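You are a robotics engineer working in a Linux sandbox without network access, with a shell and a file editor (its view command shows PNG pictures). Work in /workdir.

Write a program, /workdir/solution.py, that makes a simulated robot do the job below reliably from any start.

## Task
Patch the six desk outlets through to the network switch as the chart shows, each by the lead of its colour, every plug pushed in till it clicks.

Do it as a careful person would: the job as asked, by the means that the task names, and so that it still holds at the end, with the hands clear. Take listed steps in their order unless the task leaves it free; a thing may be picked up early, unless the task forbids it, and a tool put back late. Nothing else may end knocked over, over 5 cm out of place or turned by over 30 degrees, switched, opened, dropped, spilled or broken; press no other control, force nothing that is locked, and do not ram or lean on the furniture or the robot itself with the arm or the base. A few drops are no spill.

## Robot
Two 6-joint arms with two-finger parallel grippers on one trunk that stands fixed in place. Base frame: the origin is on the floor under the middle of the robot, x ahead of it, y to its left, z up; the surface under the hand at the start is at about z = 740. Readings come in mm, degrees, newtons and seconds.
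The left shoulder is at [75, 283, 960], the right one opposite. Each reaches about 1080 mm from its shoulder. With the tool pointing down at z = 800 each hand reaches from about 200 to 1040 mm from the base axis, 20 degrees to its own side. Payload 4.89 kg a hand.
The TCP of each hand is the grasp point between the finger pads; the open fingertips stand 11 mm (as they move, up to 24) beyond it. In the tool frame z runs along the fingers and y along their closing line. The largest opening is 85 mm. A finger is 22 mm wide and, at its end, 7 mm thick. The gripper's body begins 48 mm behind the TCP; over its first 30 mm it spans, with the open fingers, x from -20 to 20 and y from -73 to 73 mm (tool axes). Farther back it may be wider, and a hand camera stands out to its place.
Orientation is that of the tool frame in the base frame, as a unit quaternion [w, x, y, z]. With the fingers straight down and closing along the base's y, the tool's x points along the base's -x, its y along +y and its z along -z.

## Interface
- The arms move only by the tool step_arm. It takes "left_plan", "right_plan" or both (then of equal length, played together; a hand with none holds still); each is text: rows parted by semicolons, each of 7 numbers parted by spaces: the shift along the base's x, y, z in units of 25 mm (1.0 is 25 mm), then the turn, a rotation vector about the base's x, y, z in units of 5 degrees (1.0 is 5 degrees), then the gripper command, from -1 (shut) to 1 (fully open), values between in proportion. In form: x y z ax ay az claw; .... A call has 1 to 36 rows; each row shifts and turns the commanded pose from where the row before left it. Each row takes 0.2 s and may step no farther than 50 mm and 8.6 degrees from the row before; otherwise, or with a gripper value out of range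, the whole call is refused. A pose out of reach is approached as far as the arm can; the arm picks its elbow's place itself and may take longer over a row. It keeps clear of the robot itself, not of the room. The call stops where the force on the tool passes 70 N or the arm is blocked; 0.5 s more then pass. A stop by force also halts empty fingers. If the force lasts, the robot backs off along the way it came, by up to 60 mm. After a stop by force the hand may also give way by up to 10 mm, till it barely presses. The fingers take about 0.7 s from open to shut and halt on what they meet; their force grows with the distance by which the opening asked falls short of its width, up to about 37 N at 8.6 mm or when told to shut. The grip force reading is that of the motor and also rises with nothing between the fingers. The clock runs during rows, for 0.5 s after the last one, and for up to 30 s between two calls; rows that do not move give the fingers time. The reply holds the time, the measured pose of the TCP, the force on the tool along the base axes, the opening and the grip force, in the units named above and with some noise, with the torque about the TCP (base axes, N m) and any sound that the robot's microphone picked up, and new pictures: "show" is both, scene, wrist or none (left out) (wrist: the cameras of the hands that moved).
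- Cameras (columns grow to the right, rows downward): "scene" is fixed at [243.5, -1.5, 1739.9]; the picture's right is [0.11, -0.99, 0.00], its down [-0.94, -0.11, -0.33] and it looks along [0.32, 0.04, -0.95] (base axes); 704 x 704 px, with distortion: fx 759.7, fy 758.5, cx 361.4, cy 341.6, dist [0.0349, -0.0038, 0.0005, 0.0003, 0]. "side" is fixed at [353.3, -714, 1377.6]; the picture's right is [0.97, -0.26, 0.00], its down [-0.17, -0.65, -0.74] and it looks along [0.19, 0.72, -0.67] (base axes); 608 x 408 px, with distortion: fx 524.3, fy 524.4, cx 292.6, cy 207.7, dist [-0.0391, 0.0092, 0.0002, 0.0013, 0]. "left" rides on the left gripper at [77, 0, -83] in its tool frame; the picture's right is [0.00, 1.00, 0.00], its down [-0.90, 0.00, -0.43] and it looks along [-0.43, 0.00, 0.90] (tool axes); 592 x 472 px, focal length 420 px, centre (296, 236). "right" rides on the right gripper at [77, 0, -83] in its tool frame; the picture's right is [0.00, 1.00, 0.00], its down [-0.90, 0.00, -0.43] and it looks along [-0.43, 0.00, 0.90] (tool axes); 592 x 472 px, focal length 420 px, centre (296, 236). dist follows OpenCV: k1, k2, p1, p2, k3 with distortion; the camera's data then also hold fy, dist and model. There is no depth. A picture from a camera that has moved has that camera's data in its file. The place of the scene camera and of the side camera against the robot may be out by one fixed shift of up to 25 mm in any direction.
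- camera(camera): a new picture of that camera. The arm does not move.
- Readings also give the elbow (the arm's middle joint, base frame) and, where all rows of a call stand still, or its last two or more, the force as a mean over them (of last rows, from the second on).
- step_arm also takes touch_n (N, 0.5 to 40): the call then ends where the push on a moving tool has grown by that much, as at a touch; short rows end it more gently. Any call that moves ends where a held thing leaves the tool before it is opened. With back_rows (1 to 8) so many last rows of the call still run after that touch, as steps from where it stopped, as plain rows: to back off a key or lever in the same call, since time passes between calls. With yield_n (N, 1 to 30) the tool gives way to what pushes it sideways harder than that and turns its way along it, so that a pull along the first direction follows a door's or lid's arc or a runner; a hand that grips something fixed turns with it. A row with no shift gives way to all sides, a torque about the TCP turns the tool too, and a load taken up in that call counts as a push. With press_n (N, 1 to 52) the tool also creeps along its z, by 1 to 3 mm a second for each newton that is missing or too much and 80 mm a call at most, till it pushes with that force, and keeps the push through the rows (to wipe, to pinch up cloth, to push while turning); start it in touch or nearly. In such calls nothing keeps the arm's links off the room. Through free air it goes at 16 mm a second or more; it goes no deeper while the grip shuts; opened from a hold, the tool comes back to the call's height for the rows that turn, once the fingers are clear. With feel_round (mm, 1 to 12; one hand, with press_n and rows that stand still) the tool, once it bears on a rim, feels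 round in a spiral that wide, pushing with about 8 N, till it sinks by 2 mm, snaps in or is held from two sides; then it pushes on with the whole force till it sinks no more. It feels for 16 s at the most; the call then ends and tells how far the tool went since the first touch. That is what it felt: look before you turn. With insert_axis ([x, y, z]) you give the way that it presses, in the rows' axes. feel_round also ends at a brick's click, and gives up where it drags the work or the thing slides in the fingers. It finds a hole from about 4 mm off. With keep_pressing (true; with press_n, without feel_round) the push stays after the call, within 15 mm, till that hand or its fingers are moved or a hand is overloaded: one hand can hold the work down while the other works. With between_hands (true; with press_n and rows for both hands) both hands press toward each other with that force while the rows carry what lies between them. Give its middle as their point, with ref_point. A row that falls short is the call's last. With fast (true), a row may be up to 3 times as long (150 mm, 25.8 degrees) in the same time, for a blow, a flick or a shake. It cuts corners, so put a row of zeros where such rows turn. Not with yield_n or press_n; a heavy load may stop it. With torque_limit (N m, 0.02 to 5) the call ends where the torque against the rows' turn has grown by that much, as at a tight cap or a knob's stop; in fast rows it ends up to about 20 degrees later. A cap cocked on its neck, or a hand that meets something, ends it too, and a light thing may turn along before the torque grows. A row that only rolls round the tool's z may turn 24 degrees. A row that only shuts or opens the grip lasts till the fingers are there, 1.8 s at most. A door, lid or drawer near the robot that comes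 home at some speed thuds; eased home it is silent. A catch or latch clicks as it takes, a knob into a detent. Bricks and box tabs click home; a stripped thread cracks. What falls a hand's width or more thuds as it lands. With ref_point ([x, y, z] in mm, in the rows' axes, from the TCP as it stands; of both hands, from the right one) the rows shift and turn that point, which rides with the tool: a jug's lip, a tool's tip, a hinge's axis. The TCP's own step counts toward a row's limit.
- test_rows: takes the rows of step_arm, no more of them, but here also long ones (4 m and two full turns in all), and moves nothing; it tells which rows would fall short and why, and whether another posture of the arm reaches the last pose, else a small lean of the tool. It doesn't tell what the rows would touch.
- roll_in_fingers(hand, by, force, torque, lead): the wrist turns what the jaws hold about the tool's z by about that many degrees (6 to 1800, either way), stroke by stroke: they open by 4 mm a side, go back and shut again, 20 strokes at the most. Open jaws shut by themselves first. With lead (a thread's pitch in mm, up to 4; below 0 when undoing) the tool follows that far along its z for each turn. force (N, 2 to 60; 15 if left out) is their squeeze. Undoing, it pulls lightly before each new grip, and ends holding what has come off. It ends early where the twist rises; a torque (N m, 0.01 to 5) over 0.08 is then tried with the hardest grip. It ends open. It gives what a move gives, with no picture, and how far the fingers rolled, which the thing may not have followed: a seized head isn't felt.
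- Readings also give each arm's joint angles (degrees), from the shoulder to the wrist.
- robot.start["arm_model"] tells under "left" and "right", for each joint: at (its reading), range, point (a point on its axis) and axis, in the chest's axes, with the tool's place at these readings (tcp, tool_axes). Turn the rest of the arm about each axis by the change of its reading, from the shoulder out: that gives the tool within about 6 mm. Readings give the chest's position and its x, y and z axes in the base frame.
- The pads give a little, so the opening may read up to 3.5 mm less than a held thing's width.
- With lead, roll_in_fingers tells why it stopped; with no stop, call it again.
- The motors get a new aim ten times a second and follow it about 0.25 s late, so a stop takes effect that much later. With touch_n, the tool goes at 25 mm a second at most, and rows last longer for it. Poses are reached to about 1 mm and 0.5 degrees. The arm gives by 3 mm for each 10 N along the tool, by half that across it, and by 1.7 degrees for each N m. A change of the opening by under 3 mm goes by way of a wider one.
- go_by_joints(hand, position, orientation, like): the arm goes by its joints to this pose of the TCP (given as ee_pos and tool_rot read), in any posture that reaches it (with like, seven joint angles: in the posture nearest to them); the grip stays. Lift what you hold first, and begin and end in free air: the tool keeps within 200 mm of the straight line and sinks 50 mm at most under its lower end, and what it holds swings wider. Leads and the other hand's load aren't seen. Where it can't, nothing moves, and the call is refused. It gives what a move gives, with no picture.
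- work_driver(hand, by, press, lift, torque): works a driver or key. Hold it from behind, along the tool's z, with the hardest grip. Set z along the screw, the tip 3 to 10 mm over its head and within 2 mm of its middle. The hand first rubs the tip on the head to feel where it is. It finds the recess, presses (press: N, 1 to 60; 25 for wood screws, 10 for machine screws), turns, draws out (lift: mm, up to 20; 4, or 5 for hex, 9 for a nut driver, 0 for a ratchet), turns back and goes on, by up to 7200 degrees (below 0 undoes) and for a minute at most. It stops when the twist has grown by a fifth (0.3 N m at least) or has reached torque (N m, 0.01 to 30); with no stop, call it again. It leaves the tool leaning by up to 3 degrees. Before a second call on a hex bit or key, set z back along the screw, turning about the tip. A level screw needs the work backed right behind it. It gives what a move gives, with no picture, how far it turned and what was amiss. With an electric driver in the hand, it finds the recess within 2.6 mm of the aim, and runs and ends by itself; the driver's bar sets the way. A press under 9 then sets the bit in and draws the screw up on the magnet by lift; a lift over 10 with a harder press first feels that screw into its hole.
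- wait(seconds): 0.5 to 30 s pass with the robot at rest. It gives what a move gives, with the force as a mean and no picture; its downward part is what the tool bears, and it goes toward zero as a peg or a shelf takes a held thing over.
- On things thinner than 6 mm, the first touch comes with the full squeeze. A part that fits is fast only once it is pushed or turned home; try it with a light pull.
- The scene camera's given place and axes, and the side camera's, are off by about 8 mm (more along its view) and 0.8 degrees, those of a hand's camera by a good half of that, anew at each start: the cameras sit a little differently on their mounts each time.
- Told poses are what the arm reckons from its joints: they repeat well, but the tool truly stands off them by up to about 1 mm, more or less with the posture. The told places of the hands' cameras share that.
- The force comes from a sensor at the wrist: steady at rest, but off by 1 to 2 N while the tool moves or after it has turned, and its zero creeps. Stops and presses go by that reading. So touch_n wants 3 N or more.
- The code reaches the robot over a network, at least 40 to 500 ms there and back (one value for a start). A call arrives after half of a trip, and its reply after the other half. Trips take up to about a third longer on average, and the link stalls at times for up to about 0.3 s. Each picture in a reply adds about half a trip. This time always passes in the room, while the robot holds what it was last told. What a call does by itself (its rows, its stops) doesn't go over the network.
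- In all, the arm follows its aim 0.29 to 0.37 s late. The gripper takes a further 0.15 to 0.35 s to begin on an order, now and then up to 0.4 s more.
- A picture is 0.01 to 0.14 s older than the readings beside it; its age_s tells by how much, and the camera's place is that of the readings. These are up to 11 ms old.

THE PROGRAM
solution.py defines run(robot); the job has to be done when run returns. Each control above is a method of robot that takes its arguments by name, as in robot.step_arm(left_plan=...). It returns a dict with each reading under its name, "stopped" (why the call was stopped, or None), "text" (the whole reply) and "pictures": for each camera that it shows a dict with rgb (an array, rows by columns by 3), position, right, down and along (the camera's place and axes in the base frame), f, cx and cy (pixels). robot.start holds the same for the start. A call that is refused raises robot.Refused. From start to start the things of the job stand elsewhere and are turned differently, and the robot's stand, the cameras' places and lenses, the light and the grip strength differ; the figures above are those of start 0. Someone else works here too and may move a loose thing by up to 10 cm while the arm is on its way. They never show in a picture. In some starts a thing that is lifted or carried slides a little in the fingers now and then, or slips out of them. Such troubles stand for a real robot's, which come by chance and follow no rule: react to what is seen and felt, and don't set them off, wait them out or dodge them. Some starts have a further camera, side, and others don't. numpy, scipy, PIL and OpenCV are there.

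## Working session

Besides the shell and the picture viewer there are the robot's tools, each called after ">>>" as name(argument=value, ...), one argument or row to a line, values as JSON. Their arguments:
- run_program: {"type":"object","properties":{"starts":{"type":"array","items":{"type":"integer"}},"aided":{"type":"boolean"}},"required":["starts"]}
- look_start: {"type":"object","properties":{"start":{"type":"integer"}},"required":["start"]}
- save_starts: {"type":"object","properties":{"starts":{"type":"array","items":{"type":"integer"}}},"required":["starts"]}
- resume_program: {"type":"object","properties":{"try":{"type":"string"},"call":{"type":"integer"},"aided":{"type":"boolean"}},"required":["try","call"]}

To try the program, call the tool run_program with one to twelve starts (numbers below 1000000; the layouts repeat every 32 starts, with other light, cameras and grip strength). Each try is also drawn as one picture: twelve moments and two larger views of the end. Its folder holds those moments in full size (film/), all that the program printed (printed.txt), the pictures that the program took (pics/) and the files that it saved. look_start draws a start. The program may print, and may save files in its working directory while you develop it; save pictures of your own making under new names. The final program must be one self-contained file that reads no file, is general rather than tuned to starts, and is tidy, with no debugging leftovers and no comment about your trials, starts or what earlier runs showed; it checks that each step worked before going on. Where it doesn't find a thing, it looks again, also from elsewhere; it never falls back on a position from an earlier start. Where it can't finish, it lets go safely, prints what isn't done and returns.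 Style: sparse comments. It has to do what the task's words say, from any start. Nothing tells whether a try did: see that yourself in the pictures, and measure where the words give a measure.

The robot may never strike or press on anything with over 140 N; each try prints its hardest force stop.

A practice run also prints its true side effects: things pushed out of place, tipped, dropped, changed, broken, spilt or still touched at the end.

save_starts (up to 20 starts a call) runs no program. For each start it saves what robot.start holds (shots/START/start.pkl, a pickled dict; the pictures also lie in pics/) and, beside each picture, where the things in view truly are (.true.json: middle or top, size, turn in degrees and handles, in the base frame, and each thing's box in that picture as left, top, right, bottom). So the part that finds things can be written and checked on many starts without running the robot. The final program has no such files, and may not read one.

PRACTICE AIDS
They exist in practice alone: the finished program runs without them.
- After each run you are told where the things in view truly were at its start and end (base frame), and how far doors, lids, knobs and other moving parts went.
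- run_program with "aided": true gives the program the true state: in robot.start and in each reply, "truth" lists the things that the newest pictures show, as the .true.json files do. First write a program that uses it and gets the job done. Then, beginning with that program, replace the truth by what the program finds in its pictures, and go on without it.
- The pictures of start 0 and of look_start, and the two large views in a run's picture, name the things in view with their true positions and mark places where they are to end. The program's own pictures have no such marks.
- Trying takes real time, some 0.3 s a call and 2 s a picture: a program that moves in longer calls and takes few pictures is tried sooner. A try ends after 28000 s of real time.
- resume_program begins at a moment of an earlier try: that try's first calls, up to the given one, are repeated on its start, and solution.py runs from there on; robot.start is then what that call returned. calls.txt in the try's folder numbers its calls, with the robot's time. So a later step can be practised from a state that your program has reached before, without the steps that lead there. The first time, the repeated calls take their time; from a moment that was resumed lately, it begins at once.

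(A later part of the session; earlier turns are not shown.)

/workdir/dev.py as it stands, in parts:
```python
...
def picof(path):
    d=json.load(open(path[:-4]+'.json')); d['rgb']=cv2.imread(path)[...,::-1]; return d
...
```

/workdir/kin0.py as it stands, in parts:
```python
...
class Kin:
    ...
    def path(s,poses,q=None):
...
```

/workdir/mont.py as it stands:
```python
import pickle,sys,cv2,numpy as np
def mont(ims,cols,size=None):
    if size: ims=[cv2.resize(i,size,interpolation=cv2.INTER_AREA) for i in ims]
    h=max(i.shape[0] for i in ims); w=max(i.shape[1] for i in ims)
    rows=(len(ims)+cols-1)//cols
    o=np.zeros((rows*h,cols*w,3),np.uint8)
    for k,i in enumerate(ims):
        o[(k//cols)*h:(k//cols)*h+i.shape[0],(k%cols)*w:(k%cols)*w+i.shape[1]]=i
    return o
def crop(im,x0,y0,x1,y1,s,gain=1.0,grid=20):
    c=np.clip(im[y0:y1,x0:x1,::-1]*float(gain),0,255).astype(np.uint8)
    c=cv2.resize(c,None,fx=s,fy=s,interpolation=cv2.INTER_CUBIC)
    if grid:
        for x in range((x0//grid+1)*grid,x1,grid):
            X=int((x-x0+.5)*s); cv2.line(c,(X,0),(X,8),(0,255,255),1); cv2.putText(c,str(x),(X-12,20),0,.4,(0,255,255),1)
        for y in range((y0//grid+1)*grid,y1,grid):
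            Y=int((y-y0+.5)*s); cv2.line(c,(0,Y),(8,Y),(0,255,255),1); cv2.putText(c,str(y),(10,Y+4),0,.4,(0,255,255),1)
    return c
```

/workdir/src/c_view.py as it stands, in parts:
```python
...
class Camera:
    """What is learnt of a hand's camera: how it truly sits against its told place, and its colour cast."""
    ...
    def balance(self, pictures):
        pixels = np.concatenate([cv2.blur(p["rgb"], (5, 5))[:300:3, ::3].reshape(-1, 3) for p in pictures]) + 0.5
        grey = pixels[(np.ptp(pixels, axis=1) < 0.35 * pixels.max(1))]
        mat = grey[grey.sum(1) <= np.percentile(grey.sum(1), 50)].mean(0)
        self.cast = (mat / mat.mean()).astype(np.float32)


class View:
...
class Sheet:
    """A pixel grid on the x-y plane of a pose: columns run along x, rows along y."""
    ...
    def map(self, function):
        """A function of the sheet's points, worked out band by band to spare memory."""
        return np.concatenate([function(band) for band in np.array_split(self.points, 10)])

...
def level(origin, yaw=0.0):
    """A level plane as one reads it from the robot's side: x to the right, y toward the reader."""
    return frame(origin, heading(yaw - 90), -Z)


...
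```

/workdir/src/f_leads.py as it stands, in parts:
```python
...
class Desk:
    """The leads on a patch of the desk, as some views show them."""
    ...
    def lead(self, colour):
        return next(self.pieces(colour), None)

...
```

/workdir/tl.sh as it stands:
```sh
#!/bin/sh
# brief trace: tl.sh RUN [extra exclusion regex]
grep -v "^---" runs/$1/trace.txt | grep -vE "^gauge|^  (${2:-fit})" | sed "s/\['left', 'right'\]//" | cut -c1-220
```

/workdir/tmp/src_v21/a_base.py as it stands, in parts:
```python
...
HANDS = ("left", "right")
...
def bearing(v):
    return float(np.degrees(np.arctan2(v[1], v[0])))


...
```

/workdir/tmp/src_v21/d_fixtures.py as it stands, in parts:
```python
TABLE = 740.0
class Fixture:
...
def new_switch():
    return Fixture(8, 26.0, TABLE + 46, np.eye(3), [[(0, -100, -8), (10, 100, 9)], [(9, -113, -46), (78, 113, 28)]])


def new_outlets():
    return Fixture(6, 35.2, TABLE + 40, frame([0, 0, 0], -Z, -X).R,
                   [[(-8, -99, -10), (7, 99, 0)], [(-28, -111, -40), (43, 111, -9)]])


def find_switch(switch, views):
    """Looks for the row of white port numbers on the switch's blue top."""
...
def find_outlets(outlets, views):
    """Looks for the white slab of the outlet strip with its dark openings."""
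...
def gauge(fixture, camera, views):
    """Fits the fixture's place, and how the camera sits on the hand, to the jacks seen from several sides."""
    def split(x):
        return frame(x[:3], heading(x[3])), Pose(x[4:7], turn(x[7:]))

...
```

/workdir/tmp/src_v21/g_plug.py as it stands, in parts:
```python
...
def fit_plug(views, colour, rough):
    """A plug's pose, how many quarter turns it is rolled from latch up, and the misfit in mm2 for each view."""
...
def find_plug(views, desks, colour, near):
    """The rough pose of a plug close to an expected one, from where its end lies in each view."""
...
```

```bash
cd /workdir && cat src/a_base.py src/b_arm.py src/z_exp.py final.py; head -5 runs/043_start218/calls.txt | cut -c1-300
```

```text
"""Patches six desk outlets to a network switch as the chart behind them shows.

The left hand serves the switch and the right hand the outlets. Lengths are in mm, angles in degrees.
A plug's frame has its origin in the middle of the boot's front face, x toward the nose and z toward the latch;
a jack's frame is that of a plug seated in it.
"""
import itertools
import re

import cv2
import numpy as np
from scipy import ndimage, sparse
from scipy.optimize import least_squares, linear_sum_assignment
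from scipy.sparse.csgraph import connected_components, dijkstra, minimum_spanning_tree
from scipy.spatial import cKDTree
from scipy.spatial.transform import Rotation

HANDS = ("left", "right")
SIDE = {"left": 1.0, "right": -1.0}
X, Y, Z = np.eye(3)
DOWN = np.diag([-1.0, 1.0, -1.0])


def unit(v):
    v = np.asarray(v, float)
    return v / max(np.linalg.norm(v), 1e-9)


def turn(vector):
    return Rotation.from_rotvec(np.radians(np.asarray(vector, float))).as_matrix()


def turn_of(matrix):
    return np.degrees(Rotation.from_matrix(matrix).as_rotvec())


def heading(angle):
    return np.array([np.cos(np.radians(angle)), np.sin(np.radians(angle)), 0.0])


def bearing(v):
    return float(np.degrees(np.arctan2(v[1], v[0])))


def wrap(angle):
    return (angle + 180.0) % 360.0 - 180.0


class Pose:
    def __init__(self, p=(0, 0, 0), R=np.eye(3)):
        self.p, self.R = np.array(p, float), np.array(R, float)

    def __matmul__(self, other):
        return Pose(self.p + self.R @ other.p, self.R @ other.R)

    def __call__(self, points):
        return np.asarray(points, float) @ self.R.T + self.p

    def inv(self):
        return Pose(-self.R.T @ self.p, self.R.T)

    def moved(self, shift):
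        return Pose(self.p + shift, self.R)


def frame(origin, x, z=Z):
    x = unit(x)
    z = unit(z - x * (x @ z))
    return Pose(origin, np.stack([x, np.cross(z, x), z], 1))


def lean_and_yaw(R):
    """Splits a tool orientation into its lean from straight down (a rotation vector) and its yaw."""
    axis = np.cross(-Z, R[:, 2])
    lean = unit(axis) * np.degrees(np.arctan2(np.linalg.norm(axis), -R[2, 2]))
    return lean, bearing(-(turn(-lean) @ R)[:, 0])


def tool_pose(p, yaw=0.0, lean=(0, 0, 0)):
    return Pose(p, turn(lean) @ turn(yaw * Z) @ DOWN)


class Arms:
    """Moves the arms and keeps track of the commanded poses, from which each call's rows go on.

    After a free move the record is drawn toward the measured pose, so that small losses don't add up."""

    def __init__(self, robot):
        self.robot, self.reply = robot, robot.start
        self.aim = {h: self.pose(h) for h in HANDS}
        self.gap = {h: 85.0 for h in HANDS}
        self.sounds = {"snap": 0, "pop": 0}

    def pose(self, hand):
        w, x, y, z = self.reply[hand + "_tool_rot"]
        return Pose(self.reply[hand + "_ee_pos"], Rotation.from_quat([x, y, z, w]).as_matrix())

    def force(self, hand):
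        return np.array(self.reply[hand + "_wrist_force"], float)

    def opening(self, hand):
        return self.reply[hand + "_opening"]

    def move(self, ways, gaps=None, step=40.0, rest=1, look=False, **options):
        """Takes each hand through its list of poses, as far as they are in reach; returns whether it got there."""
        self.gap.update(gaps or {})
        ways = {h: w if isinstance(w, list) else [w] for h, w in ways.items()}
        ways.update({h: [self.aim[h]] for h in gaps or {} if h not in ways})
        track = [{h: self.aim[h] for h in ways}]
        for k in range(max(map(len, ways.values()))):
            legs = {h: (track[-1][h], w[min(k, len(w) - 1)]) for h, w in ways.items()}
            count = max(rows_needed(a, b, step) for a, b in legs.values())
            track += [{h: between(a, b, (i + 1) / count) for h, (a, b) in legs.items()} for i in range(count)]
        track += [track[-1]] * rest
        for first in range(0, len(track) - 1, 36):
            part = track[first:first + 37]
            try:
                reach = self.in_reach(part)
                if reach < len(part):
                    self.play(part[:reach] + [part[reach - 1]], **options)
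                    return False
                if not self.play(part, show="wrist" if look and first + 37 >= len(track) else "none", **options):
                    return False
            except self.robot.Refused as refusal:
                print("A move was refused:", refusal)
                return False
        for hand in ways:
            if rest and np.linalg.norm(track[-1][hand].p - track[0][hand].p) > 15:
                self.aim[hand] = between(self.aim[hand], self.pose(hand), 0.7)
        return True

    def in_reach(self, track):
        """How many of a track's poses the arms can follow."""
        if all(np.linalg.norm(track[0][h].p - poses[h].p) < 60 for poses in track for h in poses):
            return len(track)
        text = self.robot.test_rows(**self.plans(track))["text"]
        trace_test(text)
        return min(map(int, re.findall(r"fall short: rows? (\d+)", text)), default=len(track))

    def play(self, track, **options):
        self.reply = self.robot.step_arm(**self.plans(track), **options)
        for sound in self.sounds:
            self.sounds[sound] += len(re.findall("heard:.*" + sound, self.reply["text"]))
        trace_reply(self.reply)
        astray = self.reply["stopped"] or "out of reach" in self.reply["text"]
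        self.aim.update({h: self.pose(h) for h in track[-1]} if astray else track[-1])
        return not astray

    def plans(self, track):
        plans = {}
        for hand in track[0]:
            claw = np.clip(self.gap[hand] / 42.5 - 1, -1, 1)
            rows = [[*(b[hand].p - a[hand].p) / 25, *turn_of(b[hand].R @ a[hand].R.T) / 5, claw]
                    for a, b in zip(track, track[1:])]
            plans[hand + "_plan"] = ";".join(" ".join("%.5f" % v for v in row) for row in rows)
        return plans


def between(a, b, t):
    """Lean and yaw change apart, so that the wrist never winds up."""
    (lean_a, yaw_a), (lean_b, yaw_b) = lean_and_yaw(a.R), lean_and_yaw(b.R)
    return tool_pose(a.p + t * (b.p - a.p), yaw_a + t * (yaw_b - yaw_a), lean_a + t * (lean_b - lean_a))


def rows_needed(a, b, step):
    (lean_a, yaw_a), (lean_b, yaw_b) = lean_and_yaw(a.R), lean_and_yaw(b.R)
    angle = np.hypot(np.linalg.norm(lean_b - lean_a), yaw_b - yaw_a)
    if max(np.linalg.norm(lean_a), np.linalg.norm(lean_b)) > 20:
        angle = max(angle, 0.85 * (np.linalg.norm(lean_b - lean_a) + abs(yaw_b - yaw_a)))
    return max(1, int(np.ceil(max(np.linalg.norm(b.p - a.p) / step, angle / 8))))



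import pickle
LOG={'pics':[],'holds':[],'n':0}
TXT=[]
def trace(*a): TXT.append(' '.join(map(str,a))); open('trace.txt','w').write('\n'.join(TXT)+'\n')
def trace_more(*a): TXT[-1]+=' '+' '.join(map(str,a)); open('trace.txt','w').write('\n'.join(TXT)+'\n')
FORCE_SLID=False
def trace_force(hand,load,depth,first): return FORCE_SLID and first<-5 and load>8 and depth>-5.6
def trace_look(job,h):
    if FORCE_SLID: job.arms.move({h:job.arms.aim[h]},rest=1,look=True)
def trace_error():
    import traceback; trace('  ! ERROR',traceback.format_exc())
def trace_if(c,*a):
    if c: trace(*a)
def trace_test(t):
    LOG['n']+=1
    if 'short' in t: trace('  ! test',LOG['n'],t[:150])
def trace_limit(job,step):
    trace('--- call',LOG['n'])
    if job.arms.reply['clock']>LIMIT: trace_end(job); raise Limit
LIMIT=1600
def trace_pictures(p): LOG['pics'].append({h:{k:v for k,v in d.items() if k!='rgb'} for h,d in p.items()})
def trace_reply(r):
    LOG['n']+=1
    h=[l for l in r['text'].splitlines() if l.startswith('heard') and l!='heard: snap']
    if r['stopped'] or h or 'out of reach' in r['text']: trace('  ! call',LOG['n'],str(r['stopped'])[:170],h)
def trace_desk(job,views,leads):
    im=np.clip(job.desk.sheet.draw(views)[...,::-1]*1.3,0,255).astype(np.uint8).copy()
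    for l in leads.values():
        if l is None: continue
        cv2.polylines(im,[job.desk.sheet.pixel(l.line).round().astype(np.int32)],False,(255,255,255),1)
        for p in l.plugs.values():
            if p is not None:
                a,b=job.desk.sheet.pixel(p([[0,0,0],[25,0,0]])).round().astype(int); cv2.arrowedLine(im,tuple(a),tuple(b),(255,255,255),1)
    cv2.imwrite('desk%03d.jpg'%LOG['n'],im)
def trace_hold(job,h,c):
    LOG['holds'].append((len(LOG['pics'])-1,{h:(c,job.plug_pose(h).p,job.plug_pose(h).R,job.held[h].p,job.held[h].R)}))
def trace_scene(job,q):
    if q: job.arms.robot.camera(camera='scene'); LOG['n']+=1
FIRST=True
def trace_order(job,c):
    if FIRST:
        want='blue' if job.middle[0]>750 else 'red'
        return job.jacks[c]['right']-10*(c==want)
    return job.jacks[c]['right']
def trace_pass(job): pass
PROBE=False
def trace_probe(job,colour,hand,trial):
    if not PROBE or (hand=='left' and not trial) or job.history[colour].count('patched'): return
    k=(list(COLOURS).index(colour)+int(job.switch.pose.p[1]/7))%6
    if hand!=['right','left','left','right',None,None][k]: return
    job.carry({hand:[job.jack(colour,hand)@Pose([[-12,-30,-20,-18,0,-45][k],[2,0,0,-3,0,8][k],[4,0,0,-4,0,10][k]])]},step=12,rest=1)
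    job.arms.move({},{hand:24.0},rest=4); job.arms.move({},{hand:SHUT},rest=4); trace('  DROPPED',colour,hand,job.arms.opening(hand))
    if job.arms.opening(hand)>2:
        job.arms.move({},{hand:24.0},rest=4); job.arms.move({hand:job.arms.aim[hand]@Pose([0,0,-25])},step=10); job.arms.move({},{hand:SHUT},rest=4)
def trace_begin(job): np.set_printoptions(precision=2,suppress=True,linewidth=200)
def trace_end(job):
    trace('END t=%.0f'%job.arms.reply['clock'],job.arms.sounds,{c:e for c,e in job.loose.items() if e})
    print(TXT[-1])
    LOG['mount']={h:(c.mount.p,c.mount.R,c.cast) for h,c in job.cameras.items()}
    LOG['fix']={h:(f.pose.p,f.yaw) for h,f in job.fixtures.items() if f.pose}
    pickle.dump(LOG,open('log.pkl','wb'))
class Limit(Exception): pass
run_=run
def run(robot):
    try: run_(robot)
    except Limit: pass
import glob,re,ast
s=''.join(open(f).read() for f in sorted(glob.glob('src/*.py')) if 'z_exp' not in f)
s=''.join(l for l in s.splitlines(True) if not re.match(r'\s*(if )?trace\w*\(',l))
assert 'trace' not in s
open('solution.py','w').write(s)
tree=ast.parse(s)
for fn in ast.walk(tree):
    if isinstance(fn,ast.FunctionDef):
        st={n.id for n in ast.walk(fn) if isinstance(n,ast.Name) and isinstance(n.ctx,ast.Store)}|{a.arg for a in fn.args.args}
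        ld={n.id for n in ast.walk(fn) if isinstance(n,ast.Name) and isinstance(n.ctx,ast.Load)}
        if st-ld-{'_','self'}: print('unused in',fn.name,st-ld-{'_','self'})
names=[n.name for n in ast.walk(tree) if isinstance(n,(ast.FunctionDef,ast.ClassDef))]+re.findall(r'^([A-Z_]+)\b',s,re.M)+re.findall(r'self\.(\w+)',s)+re.findall(r'import (\w+)',s)
for n in set(names):
    if len(re.findall(r'\b'+n+r'\b',s))<2 and not n.startswith('__'): print('once',n)
for i,l in enumerate(s.splitlines(),1):
    if len(l)>120: print(i,len(l),l)
print(len(s.splitlines()),'lines')
1 0.3 s test_rows
2 2.8 s step_arm
3 3.7 s test_rows
4 6.4 s step_arm
5 7.1 s test_rows
```

```bash
cd /workdir && cat src/c_view.py | head -125; ls runs/043_start218/pics | grep png | tr '\n' ' '; ls runs/043_start218/film; sed -n 1,3p runs/043_start218/calls.txt; cat runs/043_start218/pics/$(ls runs/043_start218/pics | grep json | sed -n 30p)
```

```text
# Middle and half width of each lead colour's hue, and its least saturation.
COLOURS = {"red": (-6, 17, 0.36), "orange": (21, 9.5, 0.54), "yellow": (50, 13, 0.48),
           "green": (130, 38, 0.27), "blue": (227, 13, 0.41), "purple": (272, 26, 0.24)}
LENS = Pose([77, 0, -83], Rotation.from_euler("ZX", [90, -25.3], degrees=True).as_matrix())


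class Camera:
    """What is learnt of a hand's camera: how it truly sits against its told place, and its colour cast."""

    def __init__(self):
        self.mount, self.cast = Pose(), np.ones(3, np.float32)

    def balance(self, pictures):
        pixels = np.concatenate([cv2.blur(p["rgb"], (5, 5))[:300:3, ::3].reshape(-1, 3) for p in pictures]) + 0.5
        grey = pixels[(np.ptp(pixels, axis=1) < 0.35 * pixels.max(1))]
        mat = grey[grey.sum(1) <= np.percentile(grey.sum(1), 50)].mean(0)
        self.cast = (mat / mat.mean()).astype(np.float32)


class View:
    def __init__(self, picture, camera):
        self.camera = camera
        self.f = np.array([picture["f"], picture.get("fy", picture["f"])], float)
        self.centre = np.array([picture["cx"], picture["cy"]], float) - 0.5
        self.rgb = np.ascontiguousarray(picture["rgb"]).astype(np.float32) / camera.cast
        axes = np.stack([picture["right"], picture["down"], picture["along"]], 1)
        self.told = Pose(picture["position"], Rotation.from_matrix(axes).as_matrix())

    @property
    def pose(self):
        return self.told @ self.camera.mount

    def project(self, points, pose=None):
        local = (pose or self.pose).inv()(points)
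        return local[..., :2] / np.maximum(local[..., 2:], 1.0) * self.f + self.centre

    def ray(self, pixel):
        return self.pose.R @ unit([*(np.asarray(pixel) - self.centre) / self.f, 1.0])

    def sample(self, points, image=None):
        pixels = self.project(points).astype(np.float32)
        return cv2.remap(self.rgb if image is None else image, pixels, None, cv2.INTER_LINEAR)

    def shows(self, points):
        """Which points are in the picture and not behind the open fingers."""
        pixels = self.project(points)
        across, down = np.moveaxis((pixels - self.centre) / self.f, -1, 0)
        inside = ((pixels > 1) & (pixels < np.array(self.rgb.shape[1::-1]) - 2)).all(-1)
        return inside & ((down < 0.15) | (np.abs(across) < 0.27))


class Sheet:
    """A pixel grid on the x-y plane of a pose: columns run along x, rows along y."""

    def __init__(self, plane, xs, ys, grain):
        self.plane, self.grain, self.corner = plane, grain, np.array([xs[0], ys[0]], float)
        u, v = (np.arange(low, high + grain / 2, grain)[:, None] for low, high in (xs, ys))
        self.points = (plane.p + u * plane.R[:, 0]) + (v * plane.R[:, 1])[:, None]

    def point(self, pixels):
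        flat = np.asarray(pixels, float) * self.grain + self.corner
        return self.plane(np.concatenate([flat, 0 * flat[..., :1]], -1))

    def pixel(self, points):
        return (self.plane.inv()(points)[..., :2] - self.corner) / self.grain

    def map(self, function):
        """A function of the sheet's points, worked out band by band to spare memory."""
        return np.concatenate([function(band) for band in np.array_split(self.points, 10)])

    def draw(self, views, hides=None):
        """The sheet as the nearest camera sees each of its points; black where none does."""
        def colours(points):
            image, nearest = np.zeros(points.shape, np.float32), np.full(points.shape[:2], np.inf)
            for view in views:
                away = np.where(view.shows(points), np.linalg.norm(points - view.pose.p, axis=-1), np.inf)
                if hides:
                    away[hides(view.pose.p, points)] = np.inf
                image[away < nearest] = view.sample(points)[away < nearest]
                nearest = np.minimum(nearest, away)
            return image

        return self.map(colours)


def level(origin, yaw=0.0):
    """A level plane as one reads it from the robot's side: x to the right, y toward the reader."""
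    return frame(origin, heading(yaw - 90), -Z)


def viewpoint(target, distance, yaw=0.0, lean=(0, 0, 0)):
    """The tool pose that has the target in the middle of the hand camera's picture."""
    tool = tool_pose([0, 0, 0], yaw, lean)
    return tool.moved(target - (tool @ LENS)([0, 0, distance]))


def ramp(values, low, high):
    return np.clip((values - low) / (high - low), 0, 1)


def disc(diameter):
    return cv2.getStructuringElement(cv2.MORPH_ELLIPSE, (int(diameter) | 1,) * 2)


def hsv_of(rgb, blur=0.7):
    return cv2.cvtColor(cv2.GaussianBlur(rgb, (0, 0), blur), cv2.COLOR_RGB2HSV)


def tint(hsv, colour):
    """How surely each pixel has a lead's colour, from 0 to 1."""
    hue, spread, least = COLOURS[colour]
    return (ramp(np.abs(wrap(hsv[..., 0] - hue)), spread + 2, spread - 2) * ramp(hsv[..., 1], least - 0.1, least + 0.1)
            * ramp(hsv[..., 1] * hsv[..., 2], 6, 14)).astype(np.float32)


def blobs(mask):
    """The boxes (left, top, width, height) and areas of a mask's connected parts, and its labels."""
    _, labels, stats, _ = cv2.connectedComponentsWithStats(mask.astype(np.uint8))
    return stats[1:, :4], stats[1:, 4], labels
000_left.png 000_right.png 000_scene.png 000_side.png 002_left.png 002_right.png 004_left.png 004_right.png 007_left.png 007_right.png 008_left.png 008_right.png 010_left.png 010_right.png 011_left.png 011_right.png 014_left.png 014_right.png 017_left.png 017_right.png 020_left.png 020_right.png 023_left.png 023_right.png 025_left.png 025_right.png 047_left.png 047_right.png 050_left.png 050_right.png 053_left.png 053_right.png 055_left.png 055_right.png 075_left.png 075_right.png 077_left.png 077_right.png 080_left.png 080_right.png 082_left.png 082_right.png 093_left.png 093_right.png 126_left.png 126_right.png 128_left.png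 128_right.png 130_left.png 130_right.png 133_left.png 133_right.png 150_left.png 150_right.png 153_left.png 153_right.png 155_left.png 155_right.png 157_left.png 157_right.png 167_left.png 167_right.png 199_left.png 199_right.png 201_left.png 201_right.png 203_left.png 203_right.png 206_left.png 208_left.png 208_right.png 210_left.png 238_left.png 238_right.png 240_left.png 240_right.png 242_left.png 242_right.png 244_left.png 244_right.png 261_left.png 261_right.png 263_left.png 263_right.png 265_left.png 265_right.png 267_left.png 267_right.png 284_left.png 284_right.png 286_left.png 286_right.png 288_left.png 288_right.png 290_left.png 290_right.png 306_left.png 306_right.png 309_left.png 309_right.png 311_left.png 311_right.png 313_left.png 313_right.png 341_left.png 341_right.png 343_left.png 343_right.png 345_left.png 345_right.png 347_left.png 347_right.png 355_left.png 355_right.png 357_left.png 357_right.png 359_left.png 359_right.png 361_left.png 361_right.png 368_left.png 368_right.png 370_left.png 370_right.png 373_left.png 373_right.png 375_left.png 375_right.png 382_left.png 382_right.png 384_left.png 384_right.png 386_left.png 386_right.png 388_left.png 388_right.png 398_left.png 398_right.png 400_left.png 400_right.png 402_left.png 402_right.png 404_left.png 404_right.png 420_left.png 420_right.png 422_left.png 422_right.png 424_left.png 424_right.png 426_left.png 426_right.png 435_left.png 435_right.png 465_left.png 465_right.png 467_left.png 467_right.png 469_left.png 469_right.png 471_left.png 471_right.png 487_left.png 487_right.png 489_left.png 489_right.png 491_left.png 491_right.png 493_left.png 493_right.png 501_left.png 501_right.png 532_left.png 532_right.png 534_left.png 534_right.png 536_left.png 536_right.png 539_left.png 539_right.png 554_left.png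 554_right.png 556_left.png 556_right.png 558_left.png 558_right.png 560_left.png 560_right.png 569_left.png 569_right.png 598_left.png 598_right.png 601_left.png 601_right.png 603_left.png 603_right.png 605_left.png 605_right.png 620_left.png 620_right.png 622_left.png 622_right.png 624_left.png 624_right.png 626_left.png 626_right.png 642_left.png 642_right.png 644_left.png 644_right.png 646_left.png 646_right.png 648_left.png 648_right.png 664_left.png 664_right.png 666_left.png 666_right.png 668_left.png 668_right.png 670_left.png 670_right.png 686_left.png 686_right.png 688_left.png 688_right.png 690_left.png 690_right.png 692_left.png 692_right.png 707_left.png 707_right.png 709_left.png 709_right.png 711_left.png 711_right.png 713_left.png 713_right.png 730_left.png 730_right.png 732_left.png 732_right.png 734_left.png 734_right.png 736_left.png 736_right.png 762_left.png 762_right.png 764_left.png 764_right.png 766_left.png 766_right.png 768_left.png 768_right.png 785_left.png 785_right.png 787_left.png 787_right.png 789_left.png 789_right.png 791_left.png 00_0s.png
01_52s.png
02_97s.png
03_169s.png
04_267s.png
05_413s.png
06_576s.png
07_794s.png
08_981s.png
09_1208s.png
10_1413s.png
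11_1731s.png
1 0.3 s test_rows
2 2.8 s step_arm
3 3.7 s test_rows
{"position": [283.7, -284.7, 1183.4], "right": [0.0011, 1.0, 0.0013], "down": [0.9039, -0.0015, 0.4278], "along": [0.4278, 0.0008, -0.9039], "f": 419.8, "cx": 296.0, "cy": 236.0, "age_s": 0.018}
```

```bash
cd /workdir && cat > tmp/m218.py <<'E'
import cv2,numpy as np,os,json
d='runs/043_start218/pics'
ns=[(53,55),(203,206),(208,210),(242,244),(265,267),(288,290),(311,313),(345,347),(359,361),(373,375),(386,388),(603,605),(624,626),(646,648),(668,670),(690,692),(711,713),(734,736),(766,768),(789,791)]
tiles=[]
for pair in ns:
    row=[]
    for h in ('left','right'):
        for n in pair[:1]:
            f=f'{d}/{n:03d}_{h}.png'
            im=cv2.imread(f)[176:296,216:376] if os.path.exists(f) else np.zeros((120,160,3),np.uint8)
            im=np.clip(cv2.resize(im,None,fx=1.0,fy=1.0)*1.4,0,255).astype(np.uint8)
            cv2.putText(im,f'{n}{h[0]}',(2,12),0,0.45,(255,255,255),1); row.append(im)
    tiles.append(np.hstack(row))
cv2.imwrite('tmp/b.png',np.vstack([np.hstack(tiles[i:i+4]) for i in range(0,20,4)]))
E
python3 tmp/m218.py; cat dev.py | head -60; ls tmp | head -80
```

```text
import glob,pickle,json,sys,time
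for _f in sorted(glob.glob('/workdir/src/*.py')): exec(compile(open(_f).read(),_f,'exec'))
from mont import mont
np.set_printoptions(precision=2,suppress=True,linewidth=200)
def u8(im,g=1): return np.clip(im[...,::-1]*g,0,255).astype(np.uint8).copy()
S8=[1,5,6,13,15,16,19,20,23,25,26,31]
def log8(s): return pickle.load(open(f'/workdir/runs/008_start{s}/log.pkl','rb'))
def picof(path):
    d=json.load(open(path[:-4]+'.json')); d['rgb']=cv2.imread(path)[...,::-1]; return d
def trace(*a): print(*a)
def survey8(s):
    L=log8(s); cams={h:Camera() for h in HANDS}
    for h in HANDS: cams[h].balance([r['pictures'][h] for r in L[:2]])
    return cams,[View(r['pictures'][h],cams[h]) for r in L[:2] for h in HANDS],L
BGR={'red':(0,0,255),'orange':(0,140,255),'yellow':(0,255,255),'green':(0,255,0),'blue':(255,120,0),'purple':(255,0,200)}
def drawdesk(desk,views,leads):
    im=u8(desk.sheet.draw(views),1.3)
    for l in leads:
        if l is None: continue
        cv2.polylines(im,[desk.sheet.pixel(l.line).round().astype(np.int32)],False,(255,255,255),1)
        for p in l.plugs.values():
            if p is not None:
                a,b=desk.sheet.pixel(p([[0,0,0],[25,0,0]])).round().astype(int); cv2.arrowedLine(im,tuple(a),tuple(b),BGR[l.colour],1)
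    return im
S9=[0,1,5,13,15,19,25,26]
def load9(s):
    meta,P=pickle.load(open(f'/workdir/runs/009_start{s}/log.pkl','rb'))
    cams={h:Camera() for h in HANDS}
    for h in HANDS: p,R,c=meta['mount'][h]; cams[h].mount=Pose(p,R); cams[h].cast=c
    sw,ou=new_switch(),new_outlets(); sw.place(*meta['fix']['left']); ou.place(*meta['fix']['right'])
    return meta,[{h:View(p[h],cams[h]) for h in p} for p in P],sw,ou
def loadrun(run):
    L=pickle.load(open(f'/workdir/runs/{run}/log.pkl','rb'))
    cams={h:Camera() for h in HANDS}
    for h in HANDS: p,R,c=L['mount'][h]; cams[h].mount=Pose(p,R); cams[h].cast=c
    sw,ou=new_switch(),new_outlets(); sw.place(*L['fix']['left']); ou.place(*L['fix']['right'])
    return L,(lambda i,h:View(L['pics'][i][h],cams[h])),sw,ou
a.png
a1.png
b.png
body.py
c1.py
c2.py
c3.py
c4.py
c5.py
c6.py
c7.py
c8.py
cj.py
d1.py
d2.py
d3.py
d4.py
d5.py
e1.py
endm.py
f.py
final_039.py
final_041.py
final_042.py
g.py
h.py
m0.png
m1.png
m2.png
m218.py
mem.py
pr.py
pr2.py
rec.py
src_v21
stat.py
strip.py
v1.py
```

View /workdir/tmp/b.png

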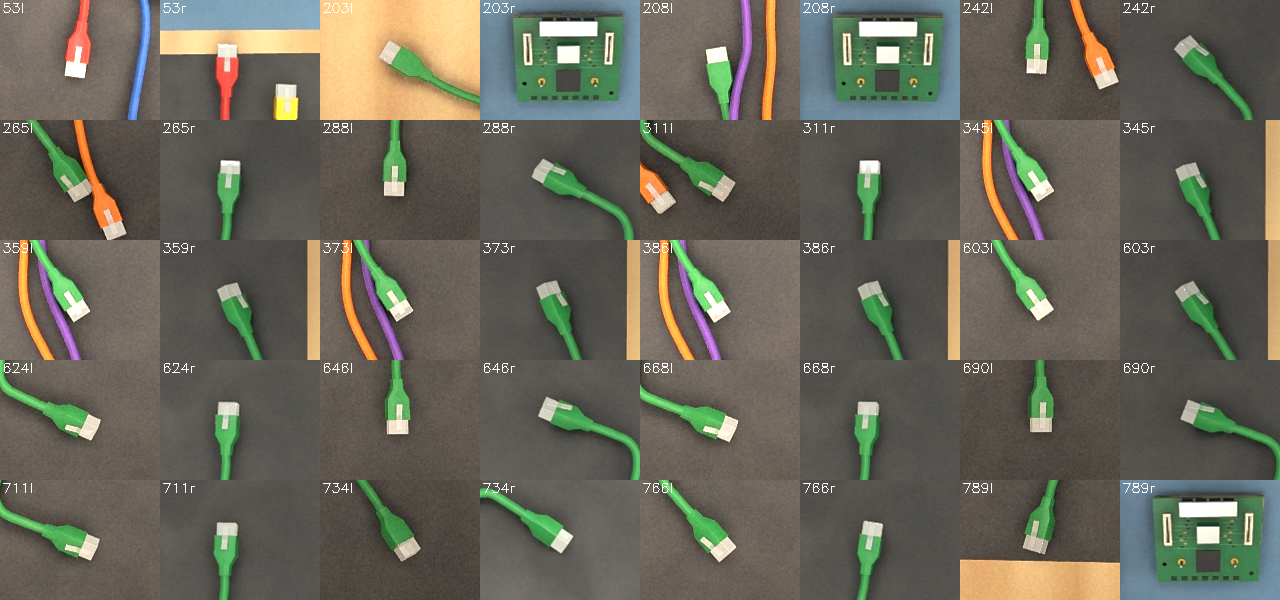

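```bash
cd /workdir && cat > tmp/o218.py <<'E'
import sys; sys.path.insert(0,'/workdir')
exec(open('/workdir/dev.py').read())
import os
d='/workdir/runs/043_start218/pics'
def P(n,h): return picof(f'{d}/{n:03d}_{h}.png')
cams={h:Camera() for h in HANDS}
for h in HANDS: cams[h].balance([P(2,h)])
sw,ou=new_switch(),new_outlets()
views=[View(P(2,h),cams[h]) for h in HANDS]
print(find_switch(sw,views),find_outlets(ou,views[1:]))
fx={'left':sw,'right':ou}
for h in HANDS: print(gauge(fx[h],cams[h],[View(P(n,h),cams[h]) for n in (4,7,8,10,11)]))
def ex(pair,h):
    vs=[View(P(n,h),cams[h]) for n in pair]
    c=vs[0].pose([0,0,255]); sheet=Sheet(level([c[0],c[1],TABLE+4]),(-90,90),(-90,90),0.7)
    desks=[Desk([v],sheet,sw,ou) for v in vs]
    l=desks[0].lead('green')
    if not l: return
    near=min([p for p in l.plugs.values() if p],key=lambda p:np.linalg.norm(p.p-c))
    rough=find_plug(vs,desks,'green',near)
    if rough:
        pose,q,mis=fit_plug(vs,'green',rough)
        roll=np.degrees(np.arctan2(pose.R[2,1],pose.R[2,2]))
        print(pair,h,pose.p.round(1),'yaw %.0f q %d roll %.0f pitch %.0f mis %.0f'%(bearing(pose.R[:,0]),q,roll,np.degrees(np.arcsin(pose.R[2,0])),mis))
def trace(*a): pass
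for pair in [(242,244),(265,267),(288,290),(311,313),(345,347),(603,605),(624,626),(646,648),(668,670),(690,692),(711,713),(734,736),(766,768)]:
    for h in HANDS: ex(pair,h)
E
python3 tmp/o218.py; sed -n '225,330p' runs/043_start218/calls.txt | tr '\n' ';' | sed 's/ s step_arm/A/g; s/ s test_rows/t/g'
```

```text
True True
gauge [754.8  74.8 786.1   0.1   1.1  -0.5   5.9   0.1   0.4  -0. ] 39
True
gauge [ 783.9 -234.1  779.8   -0.1    6.7   -0.    -7.3   -0.     0.1    0.1] 30
True
(242, 244) left [437.5 186.2 745.4] yaw 89 q 0 roll 0 pitch 0 mis 8
(242, 244) right [ 367.5 -314.6  748.3] yaw -38 q 1 roll 88 pitch -11 mis 38
(265, 267) left [420.2 170.4 747.6] yaw 124 q 0 roll 29 pitch -11 mis 17
(265, 267) right [ 333.8 -343.2  745.4] yaw -92 q 0 roll 0 pitch 0 mis 6
(288, 290) left [335.2 185.5 745.4] yaw 91 q 0 roll 0 pitch 0 mis 8
(288, 290) right [ 345.  -328.9  748.2] yaw -28 q 0 roll 43 pitch -1 mis 16
(311, 313) left [339.5 172.7 747.5] yaw 147 q 2 roll -149 pitch -1 mis 35
(311, 313) right [ 334.5 -343.2  745.4] yaw -89 q 0 roll 0 pitch 0 mis 7
(345, 347) left [416.1  52.4 745.4] yaw 124 q 0 roll 0 pitch 0 mis 8
(345, 347) right [ 322.3 -366.5  746.8] yaw -59 q 3 roll -90 pitch 0 mis 32
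(603, 605) left [418.   58.7 745.4] yaw 126 q 0 roll 0 pitch 0 mis 5
(603, 605) right [ 322.7 -366.3  746.8] yaw -49 q 3 roll -90 pitch 0 mis 33
(624, 626) left [524.8 162.3 746.2] yaw 156 q 1 roll 66 pitch -3 mis 20
(624, 626) right [ 498.5 -344.2  745.4] yaw -89 q 0 roll 0 pitch 0 mis 7
(646, 648) left [500.1 185.4 745.4] yaw 92 q 0 roll 0 pitch 0 mis 8
(646, 648) right [ 502.7 -322.9  748. ] yaw -24 q 0 roll 44 pitch 0 mis 14
(668, 670) left [528.3 159.5 745.9] yaw 159 q 1 roll 67 pitch -3 mis 25
(668, 670) right [ 500.  -343.9  745.4] yaw -90 q 0 roll 0 pitch 0 mis 7
(690, 692) left [499.7 185.1 745.4] yaw 92 q 0 roll 0 pitch 0 mis 8
(690, 692) right [ 500.5 -322.2  748.5] yaw -22 q 0 roll 44 pitch 0 mis 14
(711, 713) left [518.6 161.  746. ] yaw 159 q 1 roll 68 pitch -3 mis 26
(711, 713) right [ 499.2 -343.4  745.4] yaw -90 q 0 roll 0 pitch 0 mis 7
(734, 736) left [523.5 212.1 748.1] yaw 121 q 2 roll 162 pitch 8 mis 9
(734, 736) right [ 523.8 -218.4  748. ] yaw 144 q 3 roll -116 pitch -1 mis 10
(766, 768) left [511.7 158.4 746.8] yaw 133 q 1 roll 63 pitch -1 mis 20
(766, 768) right [ 492.  -342.7  745.4] yaw -97 q 0 roll 0 pitch 0 mis 7
225 512.1t;226 514.6A;227 516.0t;228 520.9A;229 523.3A;230 526.0A;231 526.4t;232 534.7A;233 535.1t;234 539.2A;235 541.0A;236 542.5A;237 544.8A;238 545.2t;239 548.1A;240 548.5t;241 553.0A;242 553.7t;243 556.7A;244 559.1t;245 563.3A;246 564.0t;247 566.5A;248 568.9t;249 575.8A;250 578.2A;251 580.8A;252 581.2t;253 589.6A;254 590.0t;255 594.0A;256 596.0A;257 597.4A;258 599.7A;259 600.1t;260 603.0A;261 603.4t;262 607.8A;263 608.5t;264 611.6A;265 614.6t;266 618.8A;267 619.5t;268 622.0A;269 623.5t;270 629.3A;271 631.8A;272 634.5A;273 635.0t;274 636.6A;275 637.0t;276 643.2A;277 643.7t;278 649.7A;279 652.0A;280 654.6A;281 656.7A;282 657.1t;283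 663.1A;284 663.6t;285 671.8A;286 672.2t;287 676.7A;288 678.5A;289 680.0A;290 682.2A;291 682.6t;292 685.5A;293 685.9t;294 690.3A;295 691.1t;296 694.1A;297 696.9t;298 700.9A;299 701.6t;300 704.1A;301 705.7t;302 710.4A;303 712.3A;304 712.7t;305 715.0A;306 715.4t;307 720.1A;308 720.9t;309 724.0A;310 726.7t;311 730.8A;312 731.5t;313 734.0A;314 735.3t;315 740.1A;316 742.0A;317 742.3t;318 744.6A;319 745.0t;320 749.7A;321 750.5t;322 753.5A;323 755.9t;324 760.0A;325 760.8t;326 763.2A;327 764.6t;328 769.3A;329 771.1A;330 771.5t;
```

```bash
cd /workdir && grep -h "  fit" runs/0{36,37,38,39,40,41}_*/trace.txt 2>/dev/null | wc -l; python3 - <<'E'
import glob,re,numpy as np,collections
rows=[]
for f in sorted(glob.glob('/workdir/runs/0[23]*_*/trace.txt')):
    t=open(f).read()
    n=collections.Counter(re.findall(r't=\d+ (\w+)',t))
    if n and max(n.values())>=5: print(f.split('/')[-2],dict(n))
E
```

```text
844
027_start54 {'red': 18, 'yellow': 1, 'green': 2, 'blue': 2, 'orange': 1, 'purple': 1}
027_start58 {'orange': 2, 'red': 2, 'yellow': 2, 'green': 12, 'blue': 2, 'purple': 3}
027_start78 {'red': 2, 'yellow': 1, 'green': 18, 'blue': 2, 'orange': 2, 'purple': 2}
029_start122 {'orange': 2, 'red': 2, 'yellow': 2, 'green': 5, 'blue': 4, 'purple': 1}
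030_start76 {'red': 2, 'yellow': 18, 'green': 2, 'blue': 2, 'orange': 1, 'purple': 1}
035_start55 {'red': 2, 'yellow': 2, 'green': 2, 'blue': 1, 'orange': 18, 'purple': 1}
036_start37 {'red': 3, 'yellow': 9, 'green': 9, 'blue': 4, 'orange': 1}
036_start55 {'red': 2, 'yellow': 9, 'green': 9, 'blue': 2}
036_start81 {'red': 4, 'yellow': 2, 'green': 7, 'blue': 9, 'orange': 9, 'purple': 1}
036_start90 {'orange': 9, 'red': 5, 'yellow': 3, 'green': 3, 'blue': 7, 'purple': 1}
038_start130 {'red': 4, 'yellow': 18, 'green': 5, 'blue': 18, 'orange': 9, 'purple': 2}
038_start133 {'red': 9, 'yellow': 9, 'green': 9, 'blue': 7, 'orange': 2, 'purple': 2}
038_start139 {'red': 14, 'yellow': 9, 'green': 2, 'blue': 9, 'orange': 5, 'purple': 9}
038_start145 {'red': 5, 'yellow': 18, 'green': 6, 'blue': 18, 'orange': 8, 'purple': 1}
038_start150 {'red': 2, 'yellow': 9, 'green': 9, 'blue': 4, 'orange': 9, 'purple': 4}
```

```bash
cd /workdir && python3 - <<'E'
import glob,re,numpy as np,collections
out=[]
for f in sorted(glob.glob('/workdir/runs/0[234]*_*/trace.txt')):
    L=open(f).read().splitlines(); fits=[]
    for i,l in enumerate(L):
        if l.startswith('t='): fits=[]
        m=re.match(r'  fit (\w+) \[([^\]]*)\] \[([^\]]*)\](.*)',l)
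        if m:
            x=np.array(m[2].split(),float); c=list(map(int,m[3].split(','))); r=m[4].split()
            q=int(r[0]) if r else int(np.argmin(c)); cost=int(r[1]) if r else min(c)
            fits.append((x,q,cost))
        m=re.match(r'  relay (\w+) \[([^\]]*)\] back ([\d.]+) q (\d)',l)
        if m and float(m[3])==0 and fits:
            p=np.array(m[2].split(),float); x,q,cost=min(fits,key=lambda t:np.linalg.norm(t[0][:2]-p[:2]))
            sh=[re.search(r'shut \[\(([\d.]+)',k) for k in L[i+1:i+5]]; sh=[s for s in sh if s]
            if abs(x[5])>14 and sh: out.append((abs((x[5]+90*q+90)%180-90),q,x[5],x[2],cost,float(sh[0][1]),f.split('/')[-2]))
for o in sorted(out): print('%.0f q%d r%.0f z%.1f c%d open %.1f %s'%o)
E
./tl.sh 027_start58 xxx | grep -A6 "green \[" | grep -vE "push|seated|in hand" | head -70
```

```text
14 q2 r-14 z748.3 c16 open 14.1 040_start150
14 q0 r-14 z745.7 c26 open 13.7 041_start55
14 q0 r-14 z746.1 c27 open 13.7 037_start55
15 q2 r-15 z748.3 c16 open 14.4 040_start150
15 q2 r-15 z748.5 c16 open 14.1 040_start150
15 q2 r-15 z748.9 c16 open 15.2 040_start150
16 q2 r-16 z749.1 c16 open 15.2 040_start150
16 q2 r-16 z748.2 c15 open 15.2 040_start150
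22 q0 r22 z777.0 c30 open 14.1 038_start130
23 q0 r23 z747.2 c22 open 15.5 038_start145
24 q2 r-24 z748.0 c58 open 4.1 040_start133
24 q0 r24 z747.2 c24 open 16.0 038_start145
25 q0 r25 z782.5 c37 open 0.0 038_start139
28 q0 r28 z777.6 c44 open 16.1 038_start133
29 q0 r29 z777.6 c44 open 16.1 038_start133
31 q0 r31 z780.0 c39 open 0.0 038_start145
31 q0 r31 z780.4 c37 open 16.0 038_start145
31 q0 r31 z780.7 c37 open 0.0 038_start145
31 q0 r31 z780.7 c38 open 16.0 038_start145
31 q0 r31 z780.2 c39 open 16.0 038_start145
32 q0 r32 z777.6 c37 open 0.0 038_start139
32 q0 r32 z781.0 c40 open 16.0 038_start145
32 q0 r32 z782.8 c37 open 16.0 038_start139
32 q0 r32 z778.3 c45 open 14.4 038_start133
32 q0 r32 z776.9 c41 open 14.1 038_start130
33 q0 r33 z777.7 c44 open 16.1 038_start133
33 q0 r33 z776.9 c35 open 13.2 038_start145
33 q0 r33 z776.4 c42 open 14.5 038_start145
33 q0 r33 z785.2 c31 open 16.0 038_start139
33 q0 r33 z784.9 c32 open 16.0 038_start139
36 q0 r36 z777.1 c38 open 0.0 038_start139
36 q0 r36 z776.9 c41 open 0.0 038_start130
36 q0 r36 z777.4 c39 open 0.0 038_start130
36 q0 r36 z785.2 c32 open 16.0 038_start139
37 q0 r37 z784.0 c37 open 16.0 038_start139
37 q0 r37 z775.6 c36 open 13.1 038_start150
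38 q0 r38 z775.5 c34 open 15.7 038_start150
38 q0 r38 z777.5 c36 open 0.0 038_start139
38 q0 r38 z775.7 c35 open 15.7 038_start150
38 q0 r38 z783.8 c35 open 16.0 038_start139
39 q0 r39 z776.0 c42 open 15.7 038_start150
39 q0 r39 z775.7 c37 open 13.7 038_start145
39 q0 r39 z775.4 c39 open 15.7 038_start150
39 q0 r39 z785.5 c34 open 0.0 038_start139
39 q0 r39 z776.1 c38 open 15.7 038_start150
40 q0 r40 z775.0 c38 open 16.0 038_start150
44 q0 r44 z777.1 c47 open 15.5 038_start130
48 q3 r42 z747.4 c28 open 15.6 040_start139
48 q1 r-42 z777.3 c43 open 15.5 038_start145
49 q1 r-41 z783.9 c35 open 15.2 038_start139
49 q1 r-41 z777.2 c46 open 15.5 038_start130
50 q1 r-40 z776.9 c43 open 15.5 038_start145
50 q1 r-40 z802.6 c53 open 15.6 038_start139
50 q1 r-40 z777.4 c42 open 15.5 038_start145
51 q1 r-39 z777.5 c44 open 15.5 038_start145
51 q1 r-39 z777.3 c46 open 11.5 038_start145
51 q1 r-39 z777.9 c48 open 15.5 038_start130
52 q1 r-38 z803.2 c52 open 15.6 038_start139
52 q1 r-38 z804.3 c53 open 15.6 038_start139
52 q1 r-38 z805.7 c51 open 0.0 038_start139
53 q1 r-37 z804.6 c54 open 15.6 038_start139
75 q1 r15 z780.4 c25 open 10.8 027_start57
  fit green [552.4 351.3 746.9  21.7  -0.1   4.7] [69, 78, 23, 79]
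  fit green [538.3 -35.7 746.2 -39.9   2.5  11.8] [73, 41, 17, 43]
  relay left [552. 351. 745.] back 0.0 q 2 z 764.8 27.7 0
  ! call 161 stopped in row 20 (left hand): the force on the tool passed its limit at 70 N (the readings are from after the stop); the commanded pose is now the measured one []
  at [-0.3  0.8 39.6]
t=346 green  buried  
  fit green [552.3 351.4 747.2  20.9   1.5   4. ] [71, 74, 25, 75]
  fit green [538.3 -35.6 746.  -40.    2.1  11.7] [71, 40, 16, 42]
  relay left [552. 352. 745.] back 0.0 q 2 z 764.8 27.7 0
  ! call 174 stopped in row 20 (left hand): the force on the tool passed its limit at 70 N (the readings are from after the stop); the commanded pose is now the measured one []
  at [ 0.4 -0.1 39.9]
t=373 green  buried  
  fit green [552.4 351.1 746.8  21.    1.1   4.1] [70, 80, 26, 81]
  fit green [538.5 -35.6 745.6 -40.    2.4  10.7] [71, 40, 16, 42]
  relay left [552. 351. 745.] back 0.0 q 2 z 770.0 27.7 0
  ! call 188 stopped in row 3 (left hand): the force on the tool changed by as much as was asked; the commanded pose now lies on the row's line, as far along as the tool got []
  at [ 0.3  0.3 23.5]
t=404 green  buried  
  fit green [539.  -36.2 745.7 -40.    2.1   9.7] [68, 39, 13, 40]
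  relay left [516. 337. 745.] back 50.0 q 2 z 764.8 25 0
  ! call 203 stopped in row 4 (left hand): the force on the tool changed by as much as was asked; the commanded pose now lies on the row's line, as far along as the tool got []
  at [-0.1 -0.4 19.3]
t=432 green  buried  g516
  fit green [538.6 -36.3 746.1 -40.2   1.9  10. ] [68, 38, 13, 39]
  relay left [474. 314. 745.] back 66.0 q 2 z 764.8 25 0
  ! call 218 stopped in row 5 (left hand): the force on the tool changed by as much as was asked; the commanded pose now lies on the row's line, as far along as the tool got []
  at [ 1.  -0.1 12.1]
t=460 green  buried  g510
  fit green [538.5 -36.4 745.6 -40.3   2.2   8.6] [66, 39, 12, 39]
  relay left [474. 311. 745.] back 66.0 q 2 z 764.8 25 0
  at [0.6 0.8 0.2]
  shut [(4.7, 22.7)]
t=505 green    
  fit green [496.1 192.9 746.2  96.6   1.4   2.3] [121, 10, 55, 20]
  fit green [ 494.2 -348.3  746.3  -94.5    2.     0.2] [129, 33, 59, 13]
  relay left [496. 193. 747.] back 0.0 q 1 z 766.2 25.0 0
  at [-0.4  0.3  0.1]
  shut [(10.8, 22.7)]
  ! test 256 left hand would fall short: row 26, 27 (row 26: joint 3 at its end (1 is at the shoulder); short by 5.0 mm and 1.0 degrees; another posture of the arm
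  ! test 258 left hand would fall short: row 33, 34, 35, 36 (row 33: joint 3 at its end (1 is at the shoulder); short by 10.0 mm and 0.0 degrees; no clear posture 
  ! test 263 left hand would fall short: row 2, 4, 6, 8 (row 2: joint 3 at its end (1 is at the shoulder); short by 19.0 mm and 0.0 degrees; no clear posture reach
--
  fit green [505.5 320.3 746.4 103.4   1.2   3.3] [143, 44, 74, 26]
  fit green [ 494.8 -206.4  746.3  -82.3    2.6   -1.3] [116, 11, 48, 24]
  relay left [506. 320. 747.] back 0.0 q 3 z 766.2 25.0 0
  at [-0.1 -0.8  0.7]
  shut [(10.8, 22.8)]
  ! test 284 left hand would fall short: row 2 (row 2: the arm would meet the other arm; short by 22.0 mm and 0.0 degrees; another posture of the arm reaches the l
t=609 green    
  fit green [599.8 209.5 745.1  87.2   3.8  -1.6] [25, 96, 70, 99]
  fit green [ 495.4 -320.4  744.3  -88.7    0.6   -0.6] [17, 91, 65, 95]
  patch grasp left None False
  relay left [600. 210. 745.] back 0.0 q 0 z 764.8 27.7 0
  ! call 296 stopped in row 7 (left hand): the force on the tool changed by as much as was asked; the commanded pose now lies on the row's line, as far along as the tool got []
  at [ 0.3 -0.   7. ]
t=642 blue  buried  
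  fit blue [587.3 187.9 744.1  95.6   0.3   0.6] [19, 89, 70, 96]
--
  fit green [607.3 197.9 745.4  66.   -0.8 -11.7] [16, 103, 63, 101]
  fit green [ 496.1 -321.4  746.3  -87.4    0.3   13.5] [23, 106, 68, 111]
  ! call 509 stopped in row 7 (left hand): the force on the tool changed by as much as was asked; the commanded pose now lies on the row's line, as far along as the tool got []
  ! call 511 stopped in row 7 (right hand): the force on the tool changed by as much as was asked; the commanded pose now lies on the row's line, as far along as the tool got []
  at [ 0.1 -0.2  3.7] [-0.1 -0.1  2.4]
t=1046 green    
  fit green [607.2 197.9 745.7  66.1  -1.1 -11.6] [16, 103, 63, 101]
  fit green [ 496.  -321.6  746.7  -87.5    0.4   13.7] [29, 110, 72, 115]
  relay right [ 496. -322.  747.] back 0.0 q 0 z 765.6 27.7 0
  ! call 526 stopped in row 7 (right hand): the force on the tool changed by as much as was asked; the commanded pose now lies on the row's line, as far along as the tool got []
  at [ 0.6 -0.1  2.3]
  shut [(13.6, 23.2)]
```

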